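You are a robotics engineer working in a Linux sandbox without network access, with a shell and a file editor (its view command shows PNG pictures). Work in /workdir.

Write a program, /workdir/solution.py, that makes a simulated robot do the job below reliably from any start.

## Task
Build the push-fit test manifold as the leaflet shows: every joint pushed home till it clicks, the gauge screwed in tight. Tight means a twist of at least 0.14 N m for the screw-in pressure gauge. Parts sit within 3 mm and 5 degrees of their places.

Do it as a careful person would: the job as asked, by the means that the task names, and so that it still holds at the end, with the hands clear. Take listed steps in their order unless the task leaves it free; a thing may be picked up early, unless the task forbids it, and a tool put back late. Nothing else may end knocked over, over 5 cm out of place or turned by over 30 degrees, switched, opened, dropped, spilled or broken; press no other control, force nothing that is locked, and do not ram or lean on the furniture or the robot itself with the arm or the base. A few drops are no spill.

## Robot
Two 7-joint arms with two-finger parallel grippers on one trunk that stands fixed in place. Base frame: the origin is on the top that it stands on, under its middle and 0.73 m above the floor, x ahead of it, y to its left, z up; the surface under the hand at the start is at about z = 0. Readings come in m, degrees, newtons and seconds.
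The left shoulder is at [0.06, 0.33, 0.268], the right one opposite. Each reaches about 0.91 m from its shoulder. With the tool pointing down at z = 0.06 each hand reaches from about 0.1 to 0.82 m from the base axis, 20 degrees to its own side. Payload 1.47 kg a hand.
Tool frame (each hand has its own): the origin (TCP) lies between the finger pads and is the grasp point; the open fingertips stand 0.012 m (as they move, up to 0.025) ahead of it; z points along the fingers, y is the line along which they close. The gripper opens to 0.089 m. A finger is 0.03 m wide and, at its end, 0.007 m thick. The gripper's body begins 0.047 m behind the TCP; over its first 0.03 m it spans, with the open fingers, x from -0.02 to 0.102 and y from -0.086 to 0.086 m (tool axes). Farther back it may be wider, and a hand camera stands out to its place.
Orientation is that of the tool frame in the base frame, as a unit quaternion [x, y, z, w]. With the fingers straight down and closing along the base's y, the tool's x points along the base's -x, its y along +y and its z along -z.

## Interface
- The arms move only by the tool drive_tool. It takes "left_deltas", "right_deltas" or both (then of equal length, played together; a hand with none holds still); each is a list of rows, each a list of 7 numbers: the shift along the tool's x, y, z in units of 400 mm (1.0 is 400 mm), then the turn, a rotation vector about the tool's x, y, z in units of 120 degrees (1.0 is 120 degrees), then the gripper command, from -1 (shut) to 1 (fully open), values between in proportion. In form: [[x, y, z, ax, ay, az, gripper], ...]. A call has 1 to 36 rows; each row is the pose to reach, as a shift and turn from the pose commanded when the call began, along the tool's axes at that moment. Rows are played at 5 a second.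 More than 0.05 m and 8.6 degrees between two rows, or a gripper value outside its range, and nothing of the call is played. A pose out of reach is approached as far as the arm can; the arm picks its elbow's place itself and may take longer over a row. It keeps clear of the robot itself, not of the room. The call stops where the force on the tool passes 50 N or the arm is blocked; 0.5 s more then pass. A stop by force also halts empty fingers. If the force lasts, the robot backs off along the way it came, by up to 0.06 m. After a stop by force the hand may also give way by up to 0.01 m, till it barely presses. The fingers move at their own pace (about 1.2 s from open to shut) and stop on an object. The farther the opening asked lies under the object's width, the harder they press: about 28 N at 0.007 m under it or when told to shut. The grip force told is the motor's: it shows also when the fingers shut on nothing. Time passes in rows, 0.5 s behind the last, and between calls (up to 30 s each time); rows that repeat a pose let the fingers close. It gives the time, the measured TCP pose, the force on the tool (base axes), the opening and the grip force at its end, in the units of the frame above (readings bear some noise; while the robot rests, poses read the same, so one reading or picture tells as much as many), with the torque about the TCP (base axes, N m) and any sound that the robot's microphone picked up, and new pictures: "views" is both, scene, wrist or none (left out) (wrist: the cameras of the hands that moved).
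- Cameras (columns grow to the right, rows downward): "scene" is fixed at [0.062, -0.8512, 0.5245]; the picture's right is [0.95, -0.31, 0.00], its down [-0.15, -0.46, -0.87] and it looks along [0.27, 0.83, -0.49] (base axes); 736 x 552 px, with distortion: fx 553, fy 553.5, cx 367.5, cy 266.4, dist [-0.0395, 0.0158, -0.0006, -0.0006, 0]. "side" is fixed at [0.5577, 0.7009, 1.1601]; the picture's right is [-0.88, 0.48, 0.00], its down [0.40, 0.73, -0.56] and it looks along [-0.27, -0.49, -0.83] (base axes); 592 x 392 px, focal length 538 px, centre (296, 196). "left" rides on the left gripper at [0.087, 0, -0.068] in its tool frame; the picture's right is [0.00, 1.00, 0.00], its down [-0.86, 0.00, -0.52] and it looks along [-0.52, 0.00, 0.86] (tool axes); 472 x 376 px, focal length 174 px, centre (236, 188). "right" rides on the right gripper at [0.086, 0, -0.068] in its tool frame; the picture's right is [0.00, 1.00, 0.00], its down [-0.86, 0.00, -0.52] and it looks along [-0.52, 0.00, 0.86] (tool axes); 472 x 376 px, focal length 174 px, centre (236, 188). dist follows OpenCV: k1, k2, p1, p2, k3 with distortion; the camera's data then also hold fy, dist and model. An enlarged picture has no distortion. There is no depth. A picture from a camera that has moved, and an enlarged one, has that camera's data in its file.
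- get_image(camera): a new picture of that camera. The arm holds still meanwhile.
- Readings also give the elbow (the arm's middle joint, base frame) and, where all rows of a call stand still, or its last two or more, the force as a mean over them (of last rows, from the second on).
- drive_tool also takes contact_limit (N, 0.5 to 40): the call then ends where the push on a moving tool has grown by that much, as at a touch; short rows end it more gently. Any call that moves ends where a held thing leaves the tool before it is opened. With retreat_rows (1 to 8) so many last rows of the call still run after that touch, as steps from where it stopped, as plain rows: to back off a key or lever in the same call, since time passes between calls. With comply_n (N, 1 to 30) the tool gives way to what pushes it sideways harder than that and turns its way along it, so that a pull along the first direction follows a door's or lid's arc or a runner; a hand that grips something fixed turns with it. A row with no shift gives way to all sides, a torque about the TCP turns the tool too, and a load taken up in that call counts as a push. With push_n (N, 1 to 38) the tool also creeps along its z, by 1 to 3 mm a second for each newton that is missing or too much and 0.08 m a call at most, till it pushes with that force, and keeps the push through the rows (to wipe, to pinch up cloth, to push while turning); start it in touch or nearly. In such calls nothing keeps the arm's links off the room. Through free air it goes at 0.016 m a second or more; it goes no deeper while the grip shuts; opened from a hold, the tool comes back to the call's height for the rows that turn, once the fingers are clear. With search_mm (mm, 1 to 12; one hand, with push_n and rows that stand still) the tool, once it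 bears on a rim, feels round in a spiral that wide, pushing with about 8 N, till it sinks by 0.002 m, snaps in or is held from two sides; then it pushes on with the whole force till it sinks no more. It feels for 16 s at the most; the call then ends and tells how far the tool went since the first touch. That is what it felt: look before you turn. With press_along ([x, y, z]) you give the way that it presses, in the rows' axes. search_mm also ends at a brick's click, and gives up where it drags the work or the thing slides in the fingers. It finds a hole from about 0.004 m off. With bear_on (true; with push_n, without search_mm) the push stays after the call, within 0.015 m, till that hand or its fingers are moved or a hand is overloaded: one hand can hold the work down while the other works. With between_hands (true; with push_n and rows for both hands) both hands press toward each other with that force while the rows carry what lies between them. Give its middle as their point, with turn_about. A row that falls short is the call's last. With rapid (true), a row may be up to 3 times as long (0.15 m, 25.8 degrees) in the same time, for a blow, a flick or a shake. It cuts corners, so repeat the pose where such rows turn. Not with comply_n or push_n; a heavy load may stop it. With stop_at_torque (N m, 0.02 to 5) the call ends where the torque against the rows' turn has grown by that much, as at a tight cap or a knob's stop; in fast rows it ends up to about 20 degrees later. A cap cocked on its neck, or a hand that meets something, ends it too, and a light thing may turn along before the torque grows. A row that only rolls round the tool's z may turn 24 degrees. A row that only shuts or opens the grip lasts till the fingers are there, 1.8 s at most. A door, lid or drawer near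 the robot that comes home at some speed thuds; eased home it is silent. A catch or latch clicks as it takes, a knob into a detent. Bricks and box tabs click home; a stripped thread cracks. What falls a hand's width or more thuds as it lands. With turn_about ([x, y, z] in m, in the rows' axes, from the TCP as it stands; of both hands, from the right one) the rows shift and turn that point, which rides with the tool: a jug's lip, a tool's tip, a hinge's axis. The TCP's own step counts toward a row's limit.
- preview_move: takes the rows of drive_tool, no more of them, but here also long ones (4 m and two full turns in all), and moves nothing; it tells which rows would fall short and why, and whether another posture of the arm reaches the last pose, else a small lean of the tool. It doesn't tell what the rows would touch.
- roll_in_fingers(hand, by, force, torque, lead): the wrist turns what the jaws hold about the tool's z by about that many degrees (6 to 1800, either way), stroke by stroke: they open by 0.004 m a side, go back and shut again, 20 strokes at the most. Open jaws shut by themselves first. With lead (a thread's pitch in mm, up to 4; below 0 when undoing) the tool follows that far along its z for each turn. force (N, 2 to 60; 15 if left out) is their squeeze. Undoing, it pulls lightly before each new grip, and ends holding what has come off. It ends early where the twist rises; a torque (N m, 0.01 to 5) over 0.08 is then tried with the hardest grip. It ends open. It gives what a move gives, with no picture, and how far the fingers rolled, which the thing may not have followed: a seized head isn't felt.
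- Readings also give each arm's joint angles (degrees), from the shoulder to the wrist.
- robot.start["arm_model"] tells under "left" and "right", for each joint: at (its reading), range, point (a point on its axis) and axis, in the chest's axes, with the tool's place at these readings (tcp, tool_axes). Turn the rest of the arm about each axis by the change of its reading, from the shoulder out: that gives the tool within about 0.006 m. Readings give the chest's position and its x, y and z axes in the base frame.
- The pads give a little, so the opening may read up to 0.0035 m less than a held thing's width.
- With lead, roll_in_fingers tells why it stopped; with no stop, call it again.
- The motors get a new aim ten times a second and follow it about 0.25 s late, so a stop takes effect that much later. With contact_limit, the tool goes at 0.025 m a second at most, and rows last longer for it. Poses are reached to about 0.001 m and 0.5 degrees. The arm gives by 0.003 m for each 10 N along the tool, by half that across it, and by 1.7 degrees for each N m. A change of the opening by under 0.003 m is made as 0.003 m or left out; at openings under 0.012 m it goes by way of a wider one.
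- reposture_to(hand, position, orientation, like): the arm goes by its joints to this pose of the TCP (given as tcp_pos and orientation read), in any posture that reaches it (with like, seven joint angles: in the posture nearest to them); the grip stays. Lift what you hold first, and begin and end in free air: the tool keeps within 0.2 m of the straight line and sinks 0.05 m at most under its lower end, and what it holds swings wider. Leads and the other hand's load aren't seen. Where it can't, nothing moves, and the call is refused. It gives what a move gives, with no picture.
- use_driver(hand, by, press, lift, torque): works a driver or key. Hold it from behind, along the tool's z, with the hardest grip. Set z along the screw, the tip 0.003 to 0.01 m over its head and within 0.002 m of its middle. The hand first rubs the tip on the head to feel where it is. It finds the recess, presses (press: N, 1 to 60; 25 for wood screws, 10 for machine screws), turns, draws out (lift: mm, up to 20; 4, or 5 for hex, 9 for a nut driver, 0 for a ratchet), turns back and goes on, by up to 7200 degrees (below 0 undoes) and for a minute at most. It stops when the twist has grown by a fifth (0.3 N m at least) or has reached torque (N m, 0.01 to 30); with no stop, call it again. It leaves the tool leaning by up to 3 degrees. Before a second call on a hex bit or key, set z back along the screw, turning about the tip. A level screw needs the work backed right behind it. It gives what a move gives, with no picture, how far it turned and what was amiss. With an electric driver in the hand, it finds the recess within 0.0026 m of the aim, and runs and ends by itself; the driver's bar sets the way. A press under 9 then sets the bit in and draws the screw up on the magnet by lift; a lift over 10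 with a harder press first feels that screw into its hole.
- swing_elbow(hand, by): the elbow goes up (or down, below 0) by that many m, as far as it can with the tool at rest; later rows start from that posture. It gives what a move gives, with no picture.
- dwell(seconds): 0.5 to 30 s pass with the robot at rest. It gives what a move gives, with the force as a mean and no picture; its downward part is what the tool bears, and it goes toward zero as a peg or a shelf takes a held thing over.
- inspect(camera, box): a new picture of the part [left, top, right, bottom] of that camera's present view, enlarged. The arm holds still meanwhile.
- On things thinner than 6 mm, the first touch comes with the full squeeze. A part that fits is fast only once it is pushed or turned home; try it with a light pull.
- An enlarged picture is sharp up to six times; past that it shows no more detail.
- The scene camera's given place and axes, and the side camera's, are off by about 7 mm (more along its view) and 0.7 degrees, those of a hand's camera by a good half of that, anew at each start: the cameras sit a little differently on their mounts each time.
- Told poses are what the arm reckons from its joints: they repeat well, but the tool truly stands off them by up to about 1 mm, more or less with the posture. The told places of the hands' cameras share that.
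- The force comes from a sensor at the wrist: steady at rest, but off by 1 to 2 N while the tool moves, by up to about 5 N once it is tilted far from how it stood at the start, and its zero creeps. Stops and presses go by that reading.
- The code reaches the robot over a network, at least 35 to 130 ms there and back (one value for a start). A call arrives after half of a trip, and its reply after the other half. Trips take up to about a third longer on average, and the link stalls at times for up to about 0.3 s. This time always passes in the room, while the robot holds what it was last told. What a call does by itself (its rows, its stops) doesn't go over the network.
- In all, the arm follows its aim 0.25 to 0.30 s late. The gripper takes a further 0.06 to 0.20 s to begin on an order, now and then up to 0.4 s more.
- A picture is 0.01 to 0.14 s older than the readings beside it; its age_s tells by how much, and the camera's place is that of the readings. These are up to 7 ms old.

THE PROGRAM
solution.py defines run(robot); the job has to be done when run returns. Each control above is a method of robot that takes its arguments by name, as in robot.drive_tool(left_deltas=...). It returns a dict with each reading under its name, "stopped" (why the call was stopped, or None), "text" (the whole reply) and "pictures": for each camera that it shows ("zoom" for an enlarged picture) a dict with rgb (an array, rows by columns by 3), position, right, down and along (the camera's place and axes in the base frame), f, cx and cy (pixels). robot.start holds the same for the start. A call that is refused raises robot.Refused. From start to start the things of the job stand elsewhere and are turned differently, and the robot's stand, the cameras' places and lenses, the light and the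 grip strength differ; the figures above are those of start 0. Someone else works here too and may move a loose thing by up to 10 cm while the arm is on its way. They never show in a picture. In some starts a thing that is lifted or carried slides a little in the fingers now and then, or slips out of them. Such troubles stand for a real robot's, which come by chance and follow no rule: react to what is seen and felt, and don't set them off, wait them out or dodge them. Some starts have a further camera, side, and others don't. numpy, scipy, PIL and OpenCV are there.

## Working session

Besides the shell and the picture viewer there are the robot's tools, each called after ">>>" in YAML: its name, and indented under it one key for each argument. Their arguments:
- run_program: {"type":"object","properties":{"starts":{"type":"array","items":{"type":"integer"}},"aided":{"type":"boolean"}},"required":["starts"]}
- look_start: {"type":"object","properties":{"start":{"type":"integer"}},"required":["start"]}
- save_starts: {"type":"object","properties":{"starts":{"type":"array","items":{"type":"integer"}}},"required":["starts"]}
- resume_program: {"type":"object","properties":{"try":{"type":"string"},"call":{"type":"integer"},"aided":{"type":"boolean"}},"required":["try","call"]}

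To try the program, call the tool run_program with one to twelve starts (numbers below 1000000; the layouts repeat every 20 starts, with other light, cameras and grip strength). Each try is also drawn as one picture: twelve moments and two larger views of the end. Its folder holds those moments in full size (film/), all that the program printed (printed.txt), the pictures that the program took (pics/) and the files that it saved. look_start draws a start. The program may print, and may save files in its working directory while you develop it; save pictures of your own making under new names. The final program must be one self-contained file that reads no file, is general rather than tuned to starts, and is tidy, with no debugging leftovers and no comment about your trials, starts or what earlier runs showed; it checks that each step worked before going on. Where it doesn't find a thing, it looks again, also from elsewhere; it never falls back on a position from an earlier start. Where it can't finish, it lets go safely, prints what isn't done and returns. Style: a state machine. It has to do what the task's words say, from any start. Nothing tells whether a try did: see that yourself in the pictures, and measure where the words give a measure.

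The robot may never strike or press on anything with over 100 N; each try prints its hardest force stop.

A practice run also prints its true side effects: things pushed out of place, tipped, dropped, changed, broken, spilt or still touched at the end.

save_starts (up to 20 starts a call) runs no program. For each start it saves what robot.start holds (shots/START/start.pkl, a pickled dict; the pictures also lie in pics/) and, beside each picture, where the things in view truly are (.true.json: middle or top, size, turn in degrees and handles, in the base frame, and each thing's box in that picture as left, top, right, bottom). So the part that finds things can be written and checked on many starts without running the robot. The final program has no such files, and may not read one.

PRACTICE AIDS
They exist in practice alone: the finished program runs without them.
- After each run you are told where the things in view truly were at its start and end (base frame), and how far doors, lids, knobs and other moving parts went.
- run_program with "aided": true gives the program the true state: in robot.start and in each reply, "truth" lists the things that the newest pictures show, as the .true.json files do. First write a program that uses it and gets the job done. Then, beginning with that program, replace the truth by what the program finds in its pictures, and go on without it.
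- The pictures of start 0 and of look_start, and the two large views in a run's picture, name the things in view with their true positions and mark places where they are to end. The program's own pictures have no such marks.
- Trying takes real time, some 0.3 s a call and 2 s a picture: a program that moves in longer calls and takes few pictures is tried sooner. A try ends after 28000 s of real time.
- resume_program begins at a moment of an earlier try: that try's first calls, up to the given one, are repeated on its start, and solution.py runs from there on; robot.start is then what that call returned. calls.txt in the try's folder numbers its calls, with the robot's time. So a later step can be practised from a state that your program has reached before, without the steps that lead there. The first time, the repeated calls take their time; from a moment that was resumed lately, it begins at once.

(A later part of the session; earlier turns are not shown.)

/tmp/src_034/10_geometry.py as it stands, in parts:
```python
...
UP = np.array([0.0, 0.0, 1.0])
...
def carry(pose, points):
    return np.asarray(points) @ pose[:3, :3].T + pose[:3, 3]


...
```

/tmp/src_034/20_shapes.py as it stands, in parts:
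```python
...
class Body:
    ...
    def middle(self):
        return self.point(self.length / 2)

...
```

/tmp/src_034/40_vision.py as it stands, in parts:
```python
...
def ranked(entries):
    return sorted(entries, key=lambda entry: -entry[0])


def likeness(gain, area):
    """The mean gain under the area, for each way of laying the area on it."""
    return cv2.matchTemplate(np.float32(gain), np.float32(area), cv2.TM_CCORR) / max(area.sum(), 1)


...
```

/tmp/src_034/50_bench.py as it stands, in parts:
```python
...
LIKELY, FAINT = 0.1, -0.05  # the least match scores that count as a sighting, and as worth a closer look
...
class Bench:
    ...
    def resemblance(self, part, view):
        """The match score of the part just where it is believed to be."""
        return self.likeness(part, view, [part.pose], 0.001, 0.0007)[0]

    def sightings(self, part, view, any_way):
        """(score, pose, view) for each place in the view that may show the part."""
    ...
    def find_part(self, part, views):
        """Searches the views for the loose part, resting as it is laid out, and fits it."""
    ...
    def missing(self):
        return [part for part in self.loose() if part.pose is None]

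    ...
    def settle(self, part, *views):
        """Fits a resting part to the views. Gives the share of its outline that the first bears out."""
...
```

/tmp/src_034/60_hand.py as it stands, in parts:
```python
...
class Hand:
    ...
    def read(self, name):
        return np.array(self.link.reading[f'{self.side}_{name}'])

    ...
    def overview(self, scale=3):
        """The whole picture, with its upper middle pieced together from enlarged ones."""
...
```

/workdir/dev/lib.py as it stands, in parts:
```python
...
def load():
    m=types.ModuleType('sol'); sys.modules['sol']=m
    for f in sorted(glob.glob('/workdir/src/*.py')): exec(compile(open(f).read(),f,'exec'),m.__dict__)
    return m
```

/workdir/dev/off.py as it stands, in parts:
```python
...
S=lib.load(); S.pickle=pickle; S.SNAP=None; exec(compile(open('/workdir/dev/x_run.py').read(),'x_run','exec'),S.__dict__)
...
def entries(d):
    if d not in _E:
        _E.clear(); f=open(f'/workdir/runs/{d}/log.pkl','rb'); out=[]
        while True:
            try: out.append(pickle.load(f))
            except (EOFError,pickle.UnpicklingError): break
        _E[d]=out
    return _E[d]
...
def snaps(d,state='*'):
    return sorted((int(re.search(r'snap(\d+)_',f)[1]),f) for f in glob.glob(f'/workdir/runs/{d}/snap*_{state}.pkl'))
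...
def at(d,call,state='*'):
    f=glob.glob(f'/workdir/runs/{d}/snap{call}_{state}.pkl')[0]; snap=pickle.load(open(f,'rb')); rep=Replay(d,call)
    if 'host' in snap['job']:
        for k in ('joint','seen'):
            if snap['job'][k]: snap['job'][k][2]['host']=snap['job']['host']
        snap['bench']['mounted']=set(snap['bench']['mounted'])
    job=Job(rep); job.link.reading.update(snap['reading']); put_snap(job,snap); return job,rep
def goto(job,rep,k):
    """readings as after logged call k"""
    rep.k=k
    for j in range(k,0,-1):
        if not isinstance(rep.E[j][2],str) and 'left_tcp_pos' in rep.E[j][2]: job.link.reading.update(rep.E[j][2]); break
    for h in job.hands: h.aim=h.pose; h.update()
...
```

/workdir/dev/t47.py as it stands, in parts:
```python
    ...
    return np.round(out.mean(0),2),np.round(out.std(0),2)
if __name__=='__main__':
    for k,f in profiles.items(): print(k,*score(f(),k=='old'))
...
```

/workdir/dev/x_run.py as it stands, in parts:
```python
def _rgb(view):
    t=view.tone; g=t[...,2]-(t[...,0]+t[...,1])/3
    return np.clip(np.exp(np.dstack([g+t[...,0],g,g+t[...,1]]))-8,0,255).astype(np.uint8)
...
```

```bash
cd /workdir; cat src/20_shapes.py
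```

```text
# ---------------------------------------------------------------------------
# What the kit looks like. A shape is a set of coloured convex pieces for the
# cameras and a few coarse solids for keeping clear. Sizes are given in mm.
# ---------------------------------------------------------------------------

@dataclass
class Piece:
    corners: np.ndarray
    colour: str
    layer: int = 2      # lower layers are painted first, whatever their distance
    coaxial: bool = False


@dataclass
class Solid:
    pose: np.ndarray
    half: np.ndarray
    round: bool         # a cylinder along z, else a box
    bulge: float = 0.0  # it is thicker by this all round

    def moved(self, pose):
        return replace(self, pose=pose @ self.pose)


def lathe(colour, *profile, sides=36, at=np.eye(4), layer=2):
    """A convex turned piece along z; the profile is a series of (height, radius)."""
    angles = np.arange(sides) * 2 * np.pi / sides
    rings = [np.c_[r * np.cos(angles), r * np.sin(angles), np.full(sides, z)] for z, r in profile]
    return Piece(carry(at, np.vstack(rings) * MM), colour, layer, sides > 6 and np.allclose(at[:2, 2:], 0))


def hexagon(colour, bottom, top, radius):
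    return lathe(colour, (bottom, radius), (top, radius), sides=6, at=turn('z', 30))


def block(colour, xs, ys, zs, at=np.eye(4), layer=2):
    return Piece(carry(at, np.array(list(itertools.product(xs, ys, zs))) * MM), colour, layer)


def merged(first, second):
    return replace(first, corners=np.vstack([first.corners, second.corners]))


def cylinder(radius, bottom, top, at=np.eye(4)):
    return Solid(at @ shift(z=(bottom + top) / 2 * MM), np.array([radius, 1e3, (top - bottom) / 2]) * MM, True)


def box(xs, ys, zs, at=np.eye(4)):
    spans = np.array([xs, ys, zs]) * MM
    return Solid(at @ shift(*spans.mean(1)), np.abs(spans[:, 1] - spans[:, 0]) / 2, False)


def spot(x, y, z=0.0):
    return shift(x * MM, y * MM, z * MM)


@dataclass(eq=False)
class Body:
    """A thing of the kit. A part's origin is the middle of the end that goes down, z its axis."""
    name: str
    pieces: list
    solids: list
    length: float = 0.0
    radius: float = 0.0
    grips: tuple = ()   # where the fingers may hold it: (from, to) along z, half the width, its middle's x
    pose: np.ndarray = None
    sunk: float = 0.0   # how much of its lower end is out of sight in a hole
    front: int = 0      # bodies with a higher number are painted over those with a lower one

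    def point(self, height):
        return carry(self.pose, [0, 0, height])

    def middle(self):
        return self.point(self.length / 2)

    def about_middle(self, place, axes):
        """The pose that has the part's middle at the place."""
        return shift(*place) @ axes @ shift(z=-self.length / 2)

    def reversed(self):
        """Its pose, were it turned end for end."""
        return self.pose @ shift(z=self.length) @ turn('x', 180)

    def placed_solids(self):
        return [solid.moved(self.pose) for solid in self.solids]


def socket_pieces(at=np.eye(4), collet='grey'):
    """The collet and ribbed nut of a push-fit socket whose mouth is at z = 0, facing down."""
    return [lathe('black', (-0.05, 7.9), at=at),
            lathe(collet, (0, 11), (3, 11), at=at),
            lathe('white', (3, 12.3), (4.2, 13.4), (16, 13.4), (18, 11.7), at=at)]


def make_pipe(colour, length, tape):
    pieces = [lathe('copper', (0, 7.5), (tape[0], 7.5)),
              lathe(colour, (tape[0], 7.6), (tape[1], 7.6)),
              lathe('copper', (tape[1], 7.5), (length, 7.5)),
              lathe('bore', (length + 0.05, 6.7)), lathe('bore', (-0.05, 6.7))]
    return Body(colour + ' pipe', pieces, [cylinder(7.5, 0, length)], length * MM, 7.5 * MM, ((0, length, 7.5, 0),))


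def make_parts():
    lever_side, nut = spot(0, 0, 37) @ turn('y', 90), (4, 16, 13.3, 0)
    parts = [
        make_pipe('red', 130, (94, 106)),
        make_pipe('blue', 75, (39, 51)),
        make_pipe('green', 100, (64, 76)),
        make_pipe('yellow', 60, (24.9, 36.9)),
        Body('gauge fitting',
             socket_pieces() + [lathe('white', (18, 11.7), (27, 11.7)),
                                hexagon('white', 27, 41, 13.6),
                                lathe('brass', (41.05, 8)), lathe('hidden', (41.1, 6.6))],
             [cylinder(13.5, 0, 41)], 41 * MM, 13.4 * MM, (nut, (27, 41, 12.9, 0))),
        Body('gauge',
             [lathe('brass', (0, 6.5), (12, 6.5)), lathe('brass', (12, 8), (20, 8)),
              lathe('black', (20, 22.6), (22, 24.6), (38, 24.6)), lathe('chrome', (38, 25), (42, 25), (43, 24)),
              lathe('white', (43.05, 22))],
             [cylinder(8, 0, 20), cylinder(25, 20, 43)], 43 * MM, 25 * MM, ((20, 43, 25, 0),)),
        Body('relief valve',
             socket_pieces() + [lathe('white', (18, 11.7), (26, 11.7)),
                                lathe('brass', (26, 11.2), (35, 11.2)),
                                lathe('brass', (35, 9), (58, 9)),
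                                lathe('red', (58, 9.5), (59, 10.4), (66, 10.4), (68, 8.5))],
             [cylinder(13.4, 0, 36), cylinder(10.5, 36, 68)], 68 * MM, 13.4 * MM, (nut, (56, 68, 10.3, 0))),
        Body('shut-off valve',
             socket_pieces() + socket_pieces(spot(0, 0, 74) @ turn('x', 180))
             + [lathe('white', (18, 11.7), (21, 11.7)), lathe('white', (53, 11.7), (56, 11.7)),
                lathe('white', (21, 11.6), (23, 12.9), (51, 12.9), (53, 11.6)),
                lathe('white', (12, 6.5), (18.8, 6.5), at=lever_side),
                merged(block('blue', (18.8, 23.5), (-4.9, 4.9), (30, 66)),
                       block('blue', (19.7, 22.6), (-5.8, 5.8), (29.6, 66.4)))],
             [cylinder(13.4, 0, 74), box((12, 24), (-5.8, 5.8), (29.5, 66.5))], 74 * MM, 13.4 * MM,
             (nut, (58, 70, 13.3, 0), (30, 51, 18.3, 5.4))),
        Body('stop end',
             socket_pieces() + [lathe('white', (18, 11.7), (26, 11.7), (28.5, 10.6), (31, 9.2))],
             [cylinder(13.4, 0, 31)], 31 * MM, 13.4 * MM, (nut,))]
    return {part.name: part for part in parts}


TEES = {'green': -95, 'red': 0, 'blue': 95}     # mm along the manifold's y; its dots lie toward -x
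TEE_TOP = 72
BOARD_TOP = 5
PEGS = ((-45, 80), (-45, 0), (45, 80), (0, -80))
CUP = (45, 0)
RACK_HOLES = ((-40, -30), (-40, 30), (40, -30), (40, 30))
RACK_TOP, RACK_FLOOR = 22, 5


def make_fixtures():
    header = spot(0, 0, 36) @ turn('x', -90)
    pieces = [block('white', (-44, 44), (-184, 184), (0, 20), layer=0),
              lathe('copper', (-178, 7.5), (160, 7.5), at=header, layer=1),
              lathe('brass', (160, 10), (178, 10), at=header), lathe('brass', (178, 4), (198, 4), at=header)]
    solids = [box((-44, 44), (-184, 184), (0, 20)), cylinder(14, -180, 185, header), cylinder(5, 185, 210, header)]
    for colour, y in TEES.items():
        pieces += [lathe(colour, (20, 7), at=spot(-31, y), layer=1),
                   lathe('white', (y - 33, 13), (y + 33, 13), at=header, layer=1.5)]
        pieces += socket_pieces(spot(0, y, TEE_TOP) @ turn('x', 180), colour)
        solids.append(cylinder(13.5, 20, TEE_TOP, spot(0, y)))
    manifold = Body('manifold', pieces, solids)

    board = Body('board',
                 [block('wood', (-75, 75), (-110, 110), (0, BOARD_TOP), layer=0),
                  lathe('wood', (5, 13.5), (14, 13.5), at=spot(*CUP)), lathe('bore', (14.05, 7), at=spot(*CUP))],
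                 [box((-75, 75), (-110, 110), (-20, BOARD_TOP)), cylinder(13.5, 0, 15, spot(*CUP))]
                 + [cylinder(6.5, 0, 16, spot(*peg)) for peg in PEGS])

    rack_box = (-70, 70), (-60, 60), (0, RACK_TOP)
    holes = [lathe('bore', (RACK_TOP, 8.3), at=spot(*hole), layer=1) for hole in RACK_HOLES]
    rack = Body('rack', [block('wood', *rack_box, layer=0)] + holes, [box(*rack_box)])

    sheet = turn('y', 27)
    leaflet = Body('leaflet', [block('white', (0, 1), (-210, 210), (0, 110), at=sheet),
                               block('hidden', (0, 1), (-210, 210), (110, 297), at=sheet)],
                   [box((-2, 60), (-213, 213), (0, 302), sheet), box((60, 200), (-213, 213), (0, 110)),
                    box((110, 200), (-213, 213), (0, 270))])
    return {body.name: body for body in (manifold, board, rack, leaflet)}
```

```bash
cd /workdir; cat dev/x_run.py; cat dev/lib.py; grep -n "^==\|pin_down\|confirm\|find_part\|Setback\|: " runs/034_start196/log.txt | cut -c1-200 | head -80; cat runs/034_start196/printed.txt | head -20
```

```text
def _rgb(view):
    t=view.tone; g=t[...,2]-(t[...,0]+t[...,1])/3
    return np.clip(np.exp(np.dstack([g+t[...,0],g,g+t[...,1]]))-8,0,255).astype(np.uint8)
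def run(robot):
    import os,sys
    rec=Recorder(robot); snap=SNAP and min((pickle.loads(zlib.decompress(base64.b64decode(x))) for x in SNAP),key=lambda x:sum(np.abs(np.array(x['reading'][k])-robot.start[k]).sum() for k in('left_joint angles','right_joint angles','clock')))
    if snap:
        rec.n=snap['n']; rec.start=dict(snap['reading']); rec.start.update({k:v for k,v in robot.start.items() if k!='pictures'}); rec.start['pictures']={s:dict(f=f,cx=c[0],cy=c[1],rgb=np.zeros((376,472,3))) for s,(f,c) in snap['cams'].items()}
    job=Job(rec); G=globals(); fit0=fit; cnt=[0]; os.makedirs('fits',exist_ok=True); state=['']
    def fit1(pairs,unknowns,others,widths):
        before=[b.pose for _,b in pairs]; r=fit0(pairs,unknowns,others,widths)
        if state[0] in('survey','calibrate') or (pairs[0][1].front==2 and len(unknowns)==1 and isinstance(unknowns[0],GripUnknown)): return r
        return draw(pairs,others,r,before)
    def draw(pairs,others,r,before):
        cnt[0]+=1; ims={}
        for (v,b),s,p0 in zip(pairs,r,before):
            if v.tone.shape[0]>400: continue
            im=ims.setdefault(id(v),_rgb(v)); o=Outline(v,b,list(others),.001)
            if len(o.points):
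                for p,u in zip(o.pixels,o.pull(.00035)[1]): im[int(round(p[1])),int(round(p[0]))]=(0,255,0) if u>.5 else (255,0,255)
            if b.front==2 and job.hand.in_tool is not None: rec.note('   in_tool',np.round(job.hand.in_tool[:3,3]*1000,1),np.round(job.hand.in_tool[:3,2],3))
            rec.note('   fit',cnt[0],b.name,'support %.2f'%s,'moved',np.round((b.pose-p0)[:3,3]*1000,1),np.round(rotation_vector(b.pose@inverse(p0)),1),'at',np.round(b.pose[:3,3]*1000,1),'lean %.1f'%lean(b.pose))
        if state[0] in('align','carry','check','exp','grip','approach') and False:
            pickle.dump(([(v.tone.astype(np.float16),v.told,v.lens.correction,v.lens.table,v.focal,v.centre,[(x.name,[(p.corners.astype(np.float32),p.colour) for p in x.pieces],x.pose,x.front) for x in v.scenery],b.name,b.pose,b.front,b.sunk) for v,b in pairs]),open(f'fit{cnt[0]:03d}.pkl','wb'))
        for k,im in enumerate(ims.values()):
            cv2.putText(im,f'{cnt[0]} {state[0]} '+' '.join('%.2f'%s for s in r),(3,12),0,.45,(255,255,0),1); cv2.imwrite(f'fit{cnt[0]:03d}{"abcdefgh"[k]}.jpg',im[:,:,::-1],[1,95])
        return r
    G['fit']=fit1
    fl0=Hand.find_load
    def fl(h,views,others):
        p0=h.load.pose; r=fl0(h,views,others); prs=[(v,h.load) for v in views]
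        os_=[Outline(v,h.load,list(others),.001) for v in views]
        draw(prs,others,[float(o.pull(.00035)[1].sum()/max(len(o.points),20)) for o in os_],[p0]*len(views)); return r
    Hand.find_load=fl
    def wrap(name):
        f=getattr(job,name)
        def g():
            state[0]=name; t=time.process_time(); mv=job.hand and job.hand.entered
            rec.note('==',name,job.part and job.part.name,'call',rec.n,*(('pitch',mv.grasp.pitch,np.round(mv.grasp.pose[:3,3]*1000),'cost %.2f'%mv.cost,mv.hand.side) if name=='grip' else ()))
            pickle.dump(take_snap(job,name,rec.n),open(f'snap{rec.n}_{name}.pkl','wb'))
            try: return f()
            except Setback as e: rec.note('!! setback',e); raise
        g.__name__=name; setattr(job,name,g)
    for name in 'survey calibrate search approach grip set_down take_out carry align seat push release press twist screw check recover give_up finish next_step'.split():
        if hasattr(job,name): wrap(name)
    pin0=Bench.pin_down
    def pin(b,p,views,place):
        st=state[0]; state[0]='survey'; r=pin0(b,p,views,place); state[0]=st
        rec.note('   pin_down',p.name,np.round(place*1000),r,*((np.round(p.middle()*1000,1),np.round(p.pose[:3,2],2)) if r else ()))
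        return r
    Bench.pin_down=pin
    res0=Bench.resemblance
    def res(b,p,v):
        r=res0(b,p,v)
        if state[0]!='survey': rec.note('   resemblance %.2f'%r,state[0])
        return r
    Bench.resemblance=res
    play0=Hand.play
    def play(h,poses,**o):
        r=play0(h,poses,**o)
        if h.load is not None and state[0] in('align','seat','push','exp') and job.seen:
            rec.note('      end-mouth',np.round((h.load.pose[:3,3]-job.seen.mouth)*1000,1),'aimed',np.round(((poses[-1]@h.in_tool)[:3,3]-job.seen.mouth)*1000,1),'lean %.1f'%lean(h.load.pose))
        return r
    Hand.play=play
    if snap:
        put_snap(job,snap); job.survey=getattr(job,snap['state'])
        if 'experiment' in G: state[0]='exp'; job.survey=lambda: experiment(job,rec)
    try: job.run()
    finally:
        pickle.dump(dict(poses={x.name:x.pose for x in job.bench.known()},extent=job.bench.extent,lens=[(h.lens.correction,h.lens.white,h.lens.table) for h in job.hands]),open('poses.pkl','wb'))
        print('clock',job.link.reading['clock'],'cpu',round(time.process_time()))

import zlib,base64
def _enc(job,v):
    if isinstance(v,Hand): return ('@hand',v.side)
    if isinstance(v,Body): return ('@body',v.name)
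    if isinstance(v,(Joint,Grasp,Move)): return ('@obj',type(v).__name__,{k:_enc(job,x) for k,x in v.__dict__.items()})
    return v
def _dec(job,v):
    if isinstance(v,tuple) and len(v) and isinstance(v[0],str):
        if v[0]=='@hand': return job.hands[v[1]=='left']
        if v[0]=='@body': return (job.bench.parts|job.bench.fixtures)[v[1]]
        if v[0]=='@obj': return globals()[v[1]](**{k:_dec(job,x) for k,x in v[2].items()})
    return v
def take_snap(job,state,n):
    b=job.bench
    return dict(state=state,n=n,reading={k:v for k,v in job.link.reading.items() if k!='pictures'},cams={h.side:(h.focal,h.centre) for h in job.hands},clicks=job.link.clicks,
      job={k:_enc(job,v) for k,v in job.__dict__.items() if k not in('link','bench','hands','planner','overviews','view','sought') and not callable(v)},
      bench={k:v for k,v in b.__dict__.items() if k not in('parts','fixtures')},bodies={k:(x.pose,x.sunk,x.front) for k,x in (b.parts|b.fixtures).items()},
      hands=[({k:_enc(job,v) for k,v in h.__dict__.items() if k not in('link','other','arm','lens')},dict(h.lens.__dict__)) for h in job.hands])
def put_snap(job,s):
    b=job.bench; b.__dict__.update(s['bench']); job.link.clicks=s['clicks']
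    for k,(p,su,fr) in s['bodies'].items(): x=(b.parts|b.fixtures)[k]; x.pose,x.sunk,x.front=p,su,fr
    job.__dict__.update({k:_dec(job,v) for k,v in s['job'].items()})
    for h,(d,l) in zip(job.hands,s['hands']): h.__dict__.update({k:_dec(job,v) for k,v in d.items()}); h.lens.__dict__.update(l)
import glob,sys,types
def source(extra=()):
    return ''.join(open(f).read() for f in sorted(glob.glob('/workdir/src/*.py'))+list(extra))
def load():
    m=types.ModuleType('sol'); sys.modules['sol']=m
    for f in sorted(glob.glob('/workdir/src/*.py')): exec(compile(open(f).read(),f,'exec'),m.__dict__)
    return m
1:== survey None call 0
6:== calibrate None call 14
23:== search None call 36
31:   pin_down green pipe [214. 343.  50.] True [213.9 336.1  53.9] [-0. -0.  1.]
37:   pin_down red pipe [295. 336.  70.] True [295.  335.5  70.2] [-0.01 -0.01  1.  ]
183:== next_step None call 235
184:== search gauge fitting call 235
185:== approach gauge fitting call 235
199:== grip gauge fitting call 243 pitch -90 [-16.   0.  35.] cost 3.68 left
205:247 drive l 10 {'contact_limit': 6} t 431.3 [ 129.3 -148.    29.1] F [-0.2 -0.2  0. ] T [ 0.04 -0.04  0.02] w 0.0456 0.0   
211:== set_down gauge fitting call 251
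218:257 drive l 8 {'contact_limit': 6} t 446.7 [311.6 -31.3  35.7] F [ 0.  -0.4 -0.3] T [ 0.06 -0.01  0.01] w 0.0267 27.6   
219:258 drive l 11 {'contact_limit': 3} t 448.6 [311.6 -31.1  31.7] F [ 0.1 -0.2  0.4] T [ 0.06 -0.01  0.02] w 0.0267 27.9  stopped in row 7 (left hand): the force on the tool changed by as much as wa
229:== next_step gauge fitting call 262
230:== search red pipe call 262
231:== approach red pipe call 262
241:== grip red pipe call 270 pitch -15 [-6.  0. 99.] cost 1.31 right
247:274 drive r 10 {'contact_limit': 6} t 478.4 [296.1 329.6 104.5] F [0.2 0.3 0. ] T [-0.05  0.04  0.02] w 0.0347 0.1   
253:== carry red pipe call 278
260:== align red pipe call 283
275:== seat red pipe call 288
278:290 drive r 13 {'contact_limit': 9} t 500.2 [219.3  -2.2 160.6] F [ 0.4 -0.3 -0.3] T [0.03 0.06 0.  ] w 0.0143 28.1   
280:== push red pipe call 290
281:291 drive r 6 {'contact_limit': 15} t 502.0 [219.6  -2.2 152.8] F [-0.7 -1.8  4.6] T [-0.08  0.13  0.01] w 0.0143 28.0   
289:295 drive r 1  t 505.3 [219.6  -2.7 151.6] F [-1.9 -3.2 16.6] T [-0.19  0.27  0.05] w 0.0143 27.9   ['heard: snap']
293:== release red pipe call 296
296:== check red pipe call 298
297:== next_step red pipe call 298
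298:== search blue pipe call 298
299:== approach blue pipe call 298
311:== grip blue pipe call 307 pitch 0 [-0.  0. 51.] cost 0.14 right
317:311 drive r 10 {'contact_limit': 6} t 528.3 [293.3 275.1  55.5] F [-0.1  0.3 -0.2] T [-0.04 -0.03 -0.01] w 0.0353 0.1   
323:== carry blue pipe call 315
332:== align blue pipe call 322
347:== seat blue pipe call 327
350:329 drive r 13 {'contact_limit': 9} t 551.9 [213.6  94.5 111.7] F [3.2 0.2 1.2] T [ 0.  -0.1  0. ] w 0.0143 28.2   
352:== push blue pipe call 329
353:330 drive r 6 {'contact_limit': 15} t 553.7 [213.6  94.4 103.9] F [ 2.4 -2.3  6.5] T [-0.1  -0.1  -0.01] w 0.0143 27.8   
359:333 drive r 1  t 556.1 [214.   94.2 102.6] F [-0.2 -6.5 16.2] T [-0.17 -0.05  0.03] w 0.0143 28.2   ['heard: snap']
363:== release blue pipe call 334
366:== check blue pipe call 336
367:== next_step blue pipe call 336
368:== search green pipe call 336
369:== approach green pipe call 336
378:== grip green pipe call 343 pitch -15 [-6.  0. 68.] cost 1.09 right
384:347 drive r 10 {'contact_limit': 6} t 576.2 [218.5 332.3  72.8] F [ 0.1  0.1 -0.1] T [-0.03  0.04  0.  ] w 0.0353 0.0   
390:== carry green pipe call 351
399:== align green pipe call 358
414:== seat green pipe call 363
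417:365 drive r 13 {'contact_limit': 9} t 602.3 [217.8 -92.3 129.1] F [ 0.1 -0.1 -0.3] T [ 0.01  0.02 -0.01] w 0.0149 27.9   
419:== push green pipe call 365
420:366 drive r 6 {'contact_limit': 15} t 604.1 [217.8 -92.5 120.7] F [-0.9 -1.   4.3] T [-0.06  0.01  0.01] w 0.0149 27.7   
426:369 drive r 1  t 606.6 [217.5 -92.7 119.7] F [-3.4 -4.8 18. ] T [-0.19  0.13 -0.02] w 0.0149 27.8   ['heard: snap']
430:== release green pipe call 370
433:== check green pipe call 372
434:== next_step green pipe call 372
435:== search gauge fitting call 372
436:== approach gauge fitting call 372
450:== grip gauge fitting call 380 pitch -60 [-21.   0.   8.] cost 1.04 left
456:384 drive l 10 {'contact_limit': 6} t 633.1 [323.8 -12.4  36. ] F [-0.2 -0.5  0.1] T [ 0.08 -0.04  0.02] w 0.0465 0.0   
462:== carry gauge fitting call 388
471:== align gauge fitting call 395
486:== seat gauge fitting call 400
489:402 drive l 13 {'contact_limit': 9} t 656.6 [231.6  14.5 181.7] F [ 0.3  0.1 -1. ] T [-0.1   0.09 -0.01] w 0.0267 27.2   
491:== push gauge fitting call 402
492:403 drive l 6 {'contact_limit': 15} t 658.4 [231.9  14.5 172.3] F [-0.4  0.6  2.4] T [-0.15  0.11  0.  ] w 0.0267 28.2   
500:407 drive l 1  t 661.6 [231.6  14.2 170.7] F [-2.8  2.3 20.9] T [-0.34  0.39 -0.1 ] w 0.0267 27.9   ['heard: snap']
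504:== release gauge fitting call 408
507:== check gauge fitting call 410
508:== next_step gauge fitting call 410
509:== search gauge call 410
510:== approach gauge call 410
521:== grip gauge call 415 pitch 0 [-0.  0. 42.] cost 0.49 left
527:419 drive l 10 {'contact_limit': 6} t 678.0 [ 273.8 -142.2   43.3] F [0.1 0.  0. ] T [ 0.02 -0.01  0.02] w 0.0698 0.1   
533:== carry gauge call 423
541:== align gauge call 429
556:== seat gauge call 434
559:436 drive l 10 {'contact_limit': 9} t 700.9 [214.2  -1.2 241.6] F [-0.3  0.1  2.5] T [-0.02 -0.01  0.01] w 0.0496 27.2   
561:== screw gauge call 436
564:439 roll_ l 0 {'by': 1800, 'lead': 1.4, 'torque': 0.2, 'force': 25} t 775.0 [215.5  -0.2 237.7] F [ 0.   0.  -0.3] T [ 0.02 -0.02  0.01] w 0.0735 0.0   ['fingers rolled: 1146.0', 'strokes: 7']
search: the relief valve was not found
search: the relief valve was not found
search: the relief valve was not found
Not done: relief valve, shut-off valve, yellow pipe, stop end
clock 3020.7 cpu 392
```

```bash
cd /workdir/dev; cat > t67.py <<'EOF'
from off import *
import json
d='034_start196'; E=entries(d); ims=[]
job,rep=at(d,36,'search'); b=job.bench
print({k:(None if x.pose is None else x.middle().round(3)) for k,x in b.parts.items()})
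# rebuild overviews
ovs=[]
for h,k in zip(job.hands,(4,9)):
    goto(job,rep,k); rep.k=k; ovs.append(h.overview())
for p in b.parts.values(): p.pose=None
for p in b.missing():
    ss=ranked(s for v in ovs for s in b.sightings(p,v,False))[:5]
    print(p.name,[(round(s,2),carry(q,p.length/2*UP).round(3).tolist()) for s,q,_ in ss])
    for score,pose,view in ss[:4]:
        if score>LIKELY:
            _,p.pose=b.likeness(p,view,[pose],.002,.0007); sup=b.settle(p,view); print('    ',round(score,2),round(sup,2),p.middle().round(3))
    p.pose=None
    b.find_part(p,ovs); print('  ->',None if p.pose is None else p.middle().round(3))
ims=[_rgb(v) if False else S._rgb(v) for v in ovs]
cv2.imwrite('/workdir/view/a.png',np.hstack([im[:800,300:1150] for im in ims])[:,:,::-1])
EOF
python t67.py; grep -v "^[0-9]" ../runs/034_start196/calls.txt | head; ls ../runs/034_start196/*.json ../runs/034_start196/*.txt
```

```text
{'red pipe': None, 'blue pipe': array([0.295, 0.276, 0.042]), 'green pipe': None, 'yellow pipe': array([0.233, 0.474, 0.008]), 'gauge fitting': array([ 0.141, -0.158,  0.013]), 'gauge': array([ 0.274, -0.141,  0.022]), 'relief valve': None, 'shut-off valve': array([ 0.422, -0.242,  0.014]), 'stop end': array([ 0.228, -0.292,  0.021])}
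red pipe [(0.0, [0.298, 0.341, 0.07]), (-0.0, [0.295, 0.273, 0.07]), (-0.02, [0.212, 0.281, 0.07]), (-0.04, [0.297, 0.337, 0.07]), (-0.5, [0.292, 0.275, 0.07])]
  -> None
green pipe [(0.0, [0.293, 0.34, 0.055]), (-0.03, [0.212, 0.281, 0.055]), (-0.04, [0.295, 0.277, 0.055]), (-0.16, [0.298, 0.338, 0.055]), (-0.32, [0.293, 0.275, 0.055])]
  -> None
blue pipe [(0.14, [0.295, 0.276, 0.043]), (0.0, [0.295, 0.341, 0.043]), (-0.05, [0.212, 0.281, 0.042]), (-0.2, [0.296, 0.276, 0.043]), (-0.33, [0.297, 0.337, 0.043])]
     0.14 0.67 [0.295 0.276 0.042]
  -> [0.295 0.276 0.042]
gauge [(0.49, [0.274, -0.141, 0.022]), (0.46, [0.274, -0.142, 0.022]), (0.0, [0.121, -0.2, 0.022]), (0.0, [0.201, -0.324, 0.027]), (-0.08, [0.227, -0.337, 0.026])]
     0.49 0.61 [ 0.274 -0.141  0.022]
     0.46 0.45 [ 0.274 -0.141  0.021]
  -> [ 0.274 -0.141  0.022]
shut-off valve [(0.48, [0.423, -0.241, 0.013]), (0.34, [0.423, -0.244, 0.013]), (0.03, [0.126, -0.149, 0.013]), (0.0, [0.208, -0.342, 0.018]), (-0.21, [0.128, -0.148, 0.013])]
     0.48 0.74 [ 0.422 -0.242  0.014]
     0.34 0.48 [ 0.423 -0.243  0.014]
  -> [ 0.422 -0.242  0.014]
relief valve [(0.07, [0.248, -0.283, 0.018]), (0.0, [0.128, -0.151, 0.013]), (0.0, [0.206, -0.319, 0.018]), (-0.17, [0.485, -0.107, 0.013]), (-0.26, [0.129, -0.148, 0.013])]
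  -> None
yellow pipe [(0.4, [0.234, 0.474, 0.007]), (-0.0, [0.294, 0.341, 0.035]), (-0.06, [0.213, 0.281, 0.035]), (-0.25, [0.297, 0.276, 0.035]), (-0.42, [0.294, 0.281, 0.035])]
     0.4 0.78 [0.233 0.474 0.008]
  -> [0.233 0.474 0.008]
gauge fitting [(0.49, [0.141, -0.158, 0.013]), (0.13, [0.139, -0.16, 0.013]), (0.0, [0.213, -0.341, 0.018]), (-0.12, [0.487, -0.103, 0.013]), (-0.26, [0.236, -0.287, 0.018])]
     0.49 0.77 [ 0.141 -0.158  0.013]
     0.13 0.75 [ 0.141 -0.159  0.013]
  -> [ 0.141 -0.158  0.013]
stop end [(0.45, [0.227, -0.292, 0.021]), (0.21, [0.266, -0.358, 0.021]), (0.0, [0.485, -0.107, 0.016]), (0.0, [0.201, -0.331, 0.02]), (-0.7, [0.076, 0.648, 0.016])]
     0.45 0.56 [ 0.228 -0.292  0.021]
     0.21 0.76 [ 0.267 -0.358  0.021]
  -> [ 0.228 -0.292  0.021]
../runs/034_start196/calls.txt
../runs/034_start196/log.txt
../runs/034_start196/printed.txtls: cannot access '../runs/034_start196/*.json': No such file or directory
```

View /workdir/view/a.png

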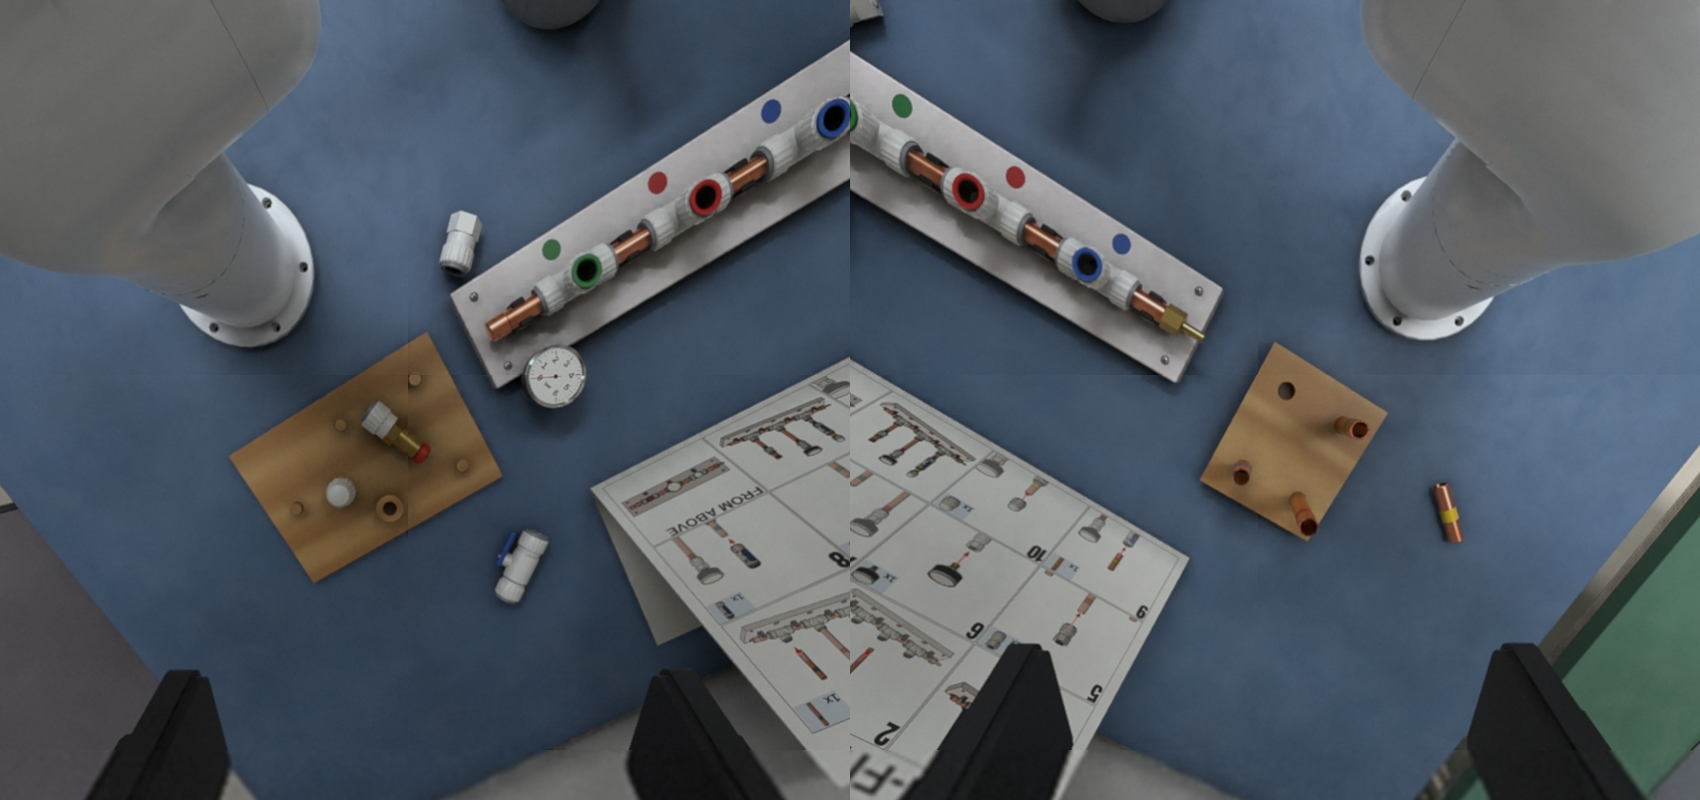

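```bash
cd /workdir; ls runs/*/log.pkl | sed 's/runs\///; s/\/log.pkl//' | tr '\n' ' '; echo; ls shots | tr '\n' ' '; df -h /workdir | tail -1; ls shots/0 shots/0/pics; python - <<'EOF'
import json,glob
f=glob.glob('/workdir/shots/0/pics/*scene.true.json')[0]
print(open(f).read()[:1500])
EOF
```

```text
010_start43 010_start46 010_start47 010_start49 010_start51 010_start52 010_start54 010_start58 011_start46 011_start47 012_start46 012_start47 013_start100 013_start101 013_start102 013_start103 013_start104 013_start105 013_start106 013_start107 013_start108 013_start109 014_start60 014_start61 014_start62 014_start63 014_start64 014_start65 015_start68 015_start70 015_start71 015_start72 015_start73 015_start75 015_start76 015_start77 015_start79 017_start60 017_start62 017_start64 017_start69 017_start70 018_start62 019_start62 020_start62 021_start62 022_start62 023_start61 023_start62 023_start64 023_start67 024_start64 025_start61 025_start62 025_start64 025_start67 025_start69 025_start72 026_start80 026_start83 026_start86 026_start91 026_start92 026_start95 027_start83 028_start120 028_start123 028_start125 028_start126 028_start132 028_start133 028_start134 028_start139 029_start120 030_start132 031_start123 031_start134 031_start141 031_start144 031_start145 031_start147 031_start148 031_start149 031_start150 031_start151 031_start155 031_start157 032_start154 032_start161 032_start164 032_start165 032_start168 032_start170 032_start171 032_start175 033_start154 034_start180 034_start182 034_start186 034_start192 034_start194 034_start196 034_start197 034_start198 
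0 1 10 11 12 13 14 15 16 17 18 19 2 3 4 5 6 7 8 9 /dev/vda        252G  8.6G   73G  11% /
shots/0:
pics
start.pkl

shots/0/pics:
000_left.json
000_left.png
000_left.true.json
000_right.json
000_right.png
000_right.true.json
000_scene.json
000_scene.png
000_scene.true.json
000_side.json
000_side.png
000_side.true.json
{"time_s": 0.0, "things": [{"name": "red-taped copper pipe", "centre": [0.345, 0.385, 0.07], "size": [0.015, 0.015, 0.13], "yaw": -90.0, "tilt": 0, "foot_top_z": [0.005, 0.135], "box": [319, 152, 327, 200]}, {"name": "blue-taped copper pipe", "centre": [0.345, 0.325, 0.043], "size": [0.015, 0.015, 0.075], "yaw": -90.0, "tilt": 0, "foot_top_z": [0.005, 0.08], "box": [326, 182, 333, 209]}, {"name": "green-taped copper pipe", "centre": [0.265, 0.385, 0.055], "size": [0.015, 0.015, 0.1], "yaw": -90.0, "tilt": 0, "foot_top_z": [0.005, 0.105], "box": [286, 168, 295, 203]}, {"name": "push-fit gauge fitting", "centre": [0.376, -0.017, 0.013], "size": [0.027, 0.027, 0.041], "yaw": -160.0, "tilt": 95, "foot_top_z": [-0.002, 0.029], "box": [379, 266, 405, 288]}, {"name": "screw-in pressure gauge", "centre": [0.425, -0.101, 0.022], "size": [0.05, 0.05, 0.043], "yaw": -178.0, "tilt": 0, "foot_top_z": [0.0, 0.043], "box": [421, 273, 451, 303]}, {"name": "push-fit relief valve", "centre": [0.221, -0.437, 0.012], "size": [0.027, 0.027, 0.068], "yaw": -83.0, "tilt": 92, "foot_top_z": [-0.007, 0.031], "box": [361, 454, 422, 489]}, {"name": "push-fit shut-off valve", "centre": [0.388, -0.221, 0.016], "size": [0.027, 0.037, 0.074], "yaw": 93.0, "tilt": 96, "foot_top_z": [-0.006, 0.038], "box": [427, 322, 468, 352]}, {"name": "yellow-taped copper pipe", "centre": [0.384, 0.142, 0.008], "size": [0.015, 0.015, 0.06], "yaw": -45.0, "tilt": 90, "foot_top_z": [0.0, 0.015], "box": [361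, 234, 379, 252]}
```

```bash
cd /workdir/dev; cat > t68.py <<'EOF'
from off import *
import json,os
NM={'red pipe':'red-taped','blue pipe':'blue-taped','green pipe':'green-taped','yellow pipe':'yellow-taped','gauge fitting':'gauge fitting','gauge':'pressure gauge','relief valve':'relief','shut-off valve':'shut-off','stop end':'stop end'}
def truth(start):
    T={}
    for f in glob.glob(f'/workdir/shots/{start%20}/pics/*.true.json'):
        for t in json.load(open(f))['things']:
            for k,v in NM.items():
                if v in t['name']: T[k]=np.array(t['centre'])
    return T
def runs():
    out={}
    for f in sorted(glob.glob('/workdir/runs/*/snap14_calibrate.pkl')):
        d=f.split('/')[-2]
        if int(d[:3])>=25: out[int(d.split('start')[1])]=d
    return out
def overviews(d):
    n,f=[x for x in snaps(d) if x[0]>14][0]
    job,rep=at(d,n,f.split('snap%d_'%n)[1][:-4]); ovs=[]
    for h,k in zip(job.hands,(4,9)):
        goto(job,rep,k); rep.k=k; ovs.append(h.overview())
    for p in job.bench.parts.values(): p.pose=None
    job.bench.last_seen={}
    return job,ovs
if __name__=='__main__':
  R=sorted(runs().items())[int(sys.argv[1])::2]
  for st,d in R:
    try: job,ovs=overviews(d)
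    except Exception as e: print(d,'skip',repr(e)); continue
    b=job.bench; T=truth(st); print(d,flush=True)
    for p in b.missing():
        ss=ranked(s for v in ovs for s in b.sightings(p,v,False))[:4]; row=[]
        for score,pose,view in ss:
            if score>-.2:
                _,p.pose=b.likeness(p,view,[pose],.002,.0007); sup=b.settle(p,view)
                row.append((round(score,2),round(sup,2),round(b.resemblance(p,view),2),int(1000*np.linalg.norm((p.middle()-T[p.name])[:2])) if p.name in T else -1))
        p.pose=None; b.find_part(p,ovs)
        print('  ',p.name,'|',None if p.pose is None else int(1000*np.linalg.norm((p.middle()-T.get(p.name,0))[:2])),'|',row,flush=True)
EOF
(timeout 560 python t68.py 0 > /tmp/t68a.txt 2>&1 &) ; timeout 560 python t68.py 1 > /tmp/t68b.txt 2>&1; sleep 5; grep -c start /tmp/t68?.txt; head -24 /tmp/t68a.txt
```

```text
/tmp/t68a.txt:17
/tmp/t68b.txt:14
025_start61
   red pipe | 1 | [(0.31, 0.8, 0.31, 1), (0.0, 0.0, -0.0, 75), (-0.01, 0.72, -0.01, 60), (-0.15, 0.2, -0.15, 90)]
   green pipe | None | [(0.0, 0.0, 0.0, 3), (-0.01, 0.72, -0.01, 100), (-0.1, 0.75, -0.09, 1)]
   blue pipe | 3 | [(0.19, 0.71, 0.19, 1), (0.15, 0.76, 0.13, 3), (0.0, 0.0, -0.0, 96)]
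   gauge | 1 | [(0.52, 0.61, 0.51, 1), (0.51, 0.61, 0.51, 1), (-0.17, 0.27, -0.16, 81), (-0.18, 0.13, -0.18, 189)]
   shut-off valve | 6 | [(0.43, 0.72, 0.43, 6), (-0.09, 0.34, -0.18, 357), (-0.11, 0.44, -0.11, 364)]
   relief valve | 1 | [(0.47, 0.77, 0.46, 1), (0.23, 0.76, 0.43, 1)]
   yellow pipe | 0 | [(0.43, 0.85, 0.5, 0), (0.0, 0.0, 0.0, 131)]
   gauge fitting | 1 | [(0.46, 0.82, 0.51, 1), (0.38, 0.76, 0.43, 1), (-0.02, 0.44, 0.0, 94), (-0.06, 0.45, -0.09, 90)]
   stop end | 1 | [(0.54, 0.79, 0.59, 1), (0.38, 0.78, 0.34, 1)]
025_start64
   red pipe | None | [(0.0, 0.0, 0.0, 2), (-0.02, 0.1, -0.02, 100), (-0.04, 0.7, -0.04, 60), (-0.08, 0.7, -0.08, 0)]
   green pipe | None | [(0.0, 0.0, 0.0, 77), (-0.02, 0.12, -0.03, 61), (-0.04, 0.7, -0.04, 100)]
   blue pipe | 2 | [(0.18, 0.76, 0.18, 2), (0.0, 0.0, 0.0, 61), (-0.03, 0.13, -0.04, 79)]
   gauge | 0 | [(0.57, 0.67, 0.57, 0), (0.21, 0.55, 0.18, 1), (0.19, 0.55, 0.18, 1), (0.0, 0.0, -0.0, 480)]
   shut-off valve | 4 | [(0.48, 0.79, 0.55, 4), (0.47, 0.76, 0.58, 4), (0.02, 0.53, 0.01, 280), (-0.02, 0.55, -0.03, 403)]
   relief valve | 1 | [(0.51, 0.82, 0.57, 1), (0.0, 0.0, 0.0, 588), (-0.0, 0.0, -0.0, 269), (-0.03, 0.0, -0.01, 404)]
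   yellow pipe | 0 | [(0.5, 0.82, 0.53, 0), (0.18, 0.58, 0.2, 0), (-0.0, 0.0, 0.0, 157), (-0.04, 0.0, -0.05, 231)]
   gauge fitting | 0 | [(0.35, 0.76, 0.39, 0), (0.07, 0.62, 0.03, 724), (0.02, 0.49, -0.05, 451), (-0.05, 0.0, -0.02, 315)]
   stop end | 1 | [(0.55, 0.83, 0.62, 1), (0.47, 0.83, 0.53, 1), (0.12, 0.38, 0.07, 535), (0.08, 0.34, -0.01, 476)]
025_start69
   red pipe | 1 | [(0.22, 0.76, 0.22, 1), (0.0, 0.0, -0.0, 3), (-0.0, 0.0, 0.0, 74), (-0.01, 0.62, -0.01, 60)]
   green pipe | None | [(0.0, 0.0, -0.0, 80), (-0.0, 0.0, 0.0, 8), (-0.01, 0.63, -0.01, 100), (-0.19, 0.73, -0.19, 1)]
   blue pipe | None | [(0.09, 0.71, 0.09, 1), (0.06, 0.64, 0.07, 2), (0.0, 0.0, 0.0, 63), (-0.01, 0.0, -0.0, 104)]
```

```bash
cd /workdir/dev; sleep 120; pgrep -f t68 ; cat > t68s.py <<'EOF'
import re,collections,sys
rows=collections.defaultdict(list); res=collections.defaultdict(list)
for f in('/tmp/t68a.txt','/tmp/t68b.txt'):
    for l in open(f):
        if l[0]!=' ': d=l.split()[0]; continue
        n,r,c=[x.strip() for x in l.split('|')]
        if 'pipe' in n and n!='yellow pipe': continue
        c=eval(c.replace('np.float64',''))
        t=[x for x in c if 0<=x[3]<10]; fa=[x for x in c if x[3]>=10]
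        rows[n].append((d,r,max(t,key=lambda x:x[0]+x[1]) if t else None,max(fa,key=lambda x:x[0]+x[1]) if fa else None))
for n,R in rows.items():
    print(n,len(R),'not found/wrong:',[(d,r) for d,r,_,_ in R if r=='None' or int(r)>=10])
    print('  worst true',sorted([(round(t[0]+t[1],2),t,d[-3:]) for d,r,t,f in R if t])[:6])
    print('  best false',sorted([(round(f[0]+f[1],2),f,d[-3:]) for d,r,t,f in R if f])[::-1][:6])
EOF
python t68s.py
```

```text
gauge 27 not found/wrong: []
  worst true [(0.87, (0.27, 0.6, 0.27, 0), 't92'), (0.98, (0.35, 0.63, 0.35, 2), 't72'), (0.98, (0.38, 0.6, 0.39, 0), '132'), (0.99, (0.39, 0.6, 0.39, 0), 't62'), (1.04, (0.47, 0.57, 0.46, 0), '147'), (1.06, (0.47, 0.59, 0.47, 1), 't83')]
  best false [(0.22, (-0.03, 0.25, -0.03, 269), '147'), (0.21, (0.01, 0.2, 0.02, 607), 't72'), (0.21, (0.0, 0.21, 0.0, 606), 't92'), (0.18, (-0.06, 0.24, -0.09, 365), 't83'), (0.16, (-0.09, 0.25, -0.1, 686), '120'), (0.16, (-0.13, 0.29, -0.12, 68), '141')]
shut-off valve 26 not found/wrong: []
  worst true [(1.11, (0.38, 0.73, 0.49, 5), 't92'), (1.11, (0.4, 0.71, 0.47, 2), 't72'), (1.13, (0.39, 0.74, 0.49, 5), '132'), (1.13, (0.41, 0.72, 0.43, 5), '139'), (1.14, (0.44, 0.7, 0.43, 4), '141'), (1.14, (0.45, 0.69, 0.48, 3), '161')]
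  best false [(0.66, (0.12, 0.54, 0.12, 333), 't95'), (0.63, (0.04, 0.59, 0.04, 284), '144'), (0.62, (0.07, 0.55, 0.05, 444), 't72'), (0.61, (0.06, 0.55, 0.09, 330), '133'), (0.55, (0.02, 0.53, 0.01, 280), 't64'), (0.54, (0.11, 0.43, 0.12, 333), '155')]
relief valve 26 not found/wrong: []
  worst true [(0.9, (0.21, 0.69, 0.18, 1), 't95'), (0.91, (0.21, 0.7, 0.19, 0), '155'), (0.92, (0.22, 0.7, 0.27, 0), 't62'), (0.99, (0.34, 0.65, 0.37, 0), '132'), (1.0, (0.23, 0.77, 0.39, 0), '139'), (1.01, (0.33, 0.68, 0.36, 2), 't72')]
  best false [(0.72, (0.14, 0.58, 0.14, 129), 't95'), (0.53, (0.14, 0.39, 0.14, 130), '155'), (0.49, (0.01, 0.48, 0.02, 327), 't62'), (0.45, (0.12, 0.33, 0.03, 324), 't72'), (0.41, (0.08, 0.33, 0.03, 321), 't92'), (0.33, (-0.03, 0.36, -0.03, 483), '123')]
yellow pipe 26 not found/wrong: []
  worst true [(1.15, (0.47, 0.68, 0.47, 1), '144'), (1.19, (0.42, 0.77, 0.43, 1), '161'), (1.19, (0.53, 0.66, 0.54, 1), 't62'), (1.22, (0.48, 0.74, 0.49, 0), '132'), (1.23, (0.4, 0.83, 0.45, 0), 't83'), (1.23, (0.44, 0.79, 0.46, 0), 't95')]
  best false [(0.5, (-0.19, 0.69, -0.19, 214), '132'), (0.47, (-0.19, 0.66, -0.2, 213), 't72'), (0.41, (-0.2, 0.61, -0.2, 215), 't92'), (0.31, (-0.12, 0.43, -0.14, 374), '147'), (0.19, (-0.13, 0.32, -0.14, 83), '134'), (0.02, (0.02, 0.0, 0.02, 142), '149')]
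gauge fitting 26 not found/wrong: []
  worst true [(1.05, (0.38, 0.67, 0.31, 3), '123'), (1.06, (0.4, 0.66, 0.33, 2), 't83'), (1.08, (0.37, 0.71, 0.39, 2), '133'), (1.1, (0.37, 0.73, 0.39, 1), '144'), (1.11, (0.35, 0.76, 0.39, 0), 't64'), (1.13, (0.5, 0.63, 0.42, 2), '134')]
  best false [(0.7, (0.07, 0.63, 0.04, 726), '144'), (0.69, (0.27, 0.42, 0.23, 270), '134'), (0.69, (0.07, 0.62, 0.03, 724), 't64'), (0.67, (0.19, 0.48, 0.13, 204), 't83'), (0.62, (0.03, 0.59, -0.0, 618), '123'), (0.58, (0.04, 0.54, -0.04, 481), 't86')]
stop end 26 not found/wrong: []
  worst true [(1.03, (0.27, 0.76, 0.31, 0), 't62'), (1.05, (0.34, 0.71, 0.38, 0), '132'), (1.08, (0.32, 0.76, 0.37, 2), 't72'), (1.11, (0.34, 0.77, 0.38, 1), 't92'), (1.25, (0.42, 0.83, 0.51, 0), '139'), (1.32, (0.48, 0.84, 0.53, 1), '133')]
  best false [(0.5, (0.18, 0.32, -0.01, 540), 't86'), (0.5, (0.12, 0.38, 0.07, 535), 't64'), (0.44, (0.11, 0.33, 0.11, 421), '155'), (0.43, (0.06, 0.37, -0.02, 479), '144'), (0.4, (0.06, 0.34, 0.08, 427), 't67'), (0.38, (0.09, 0.29, 0.01, 321), 't91')]
```

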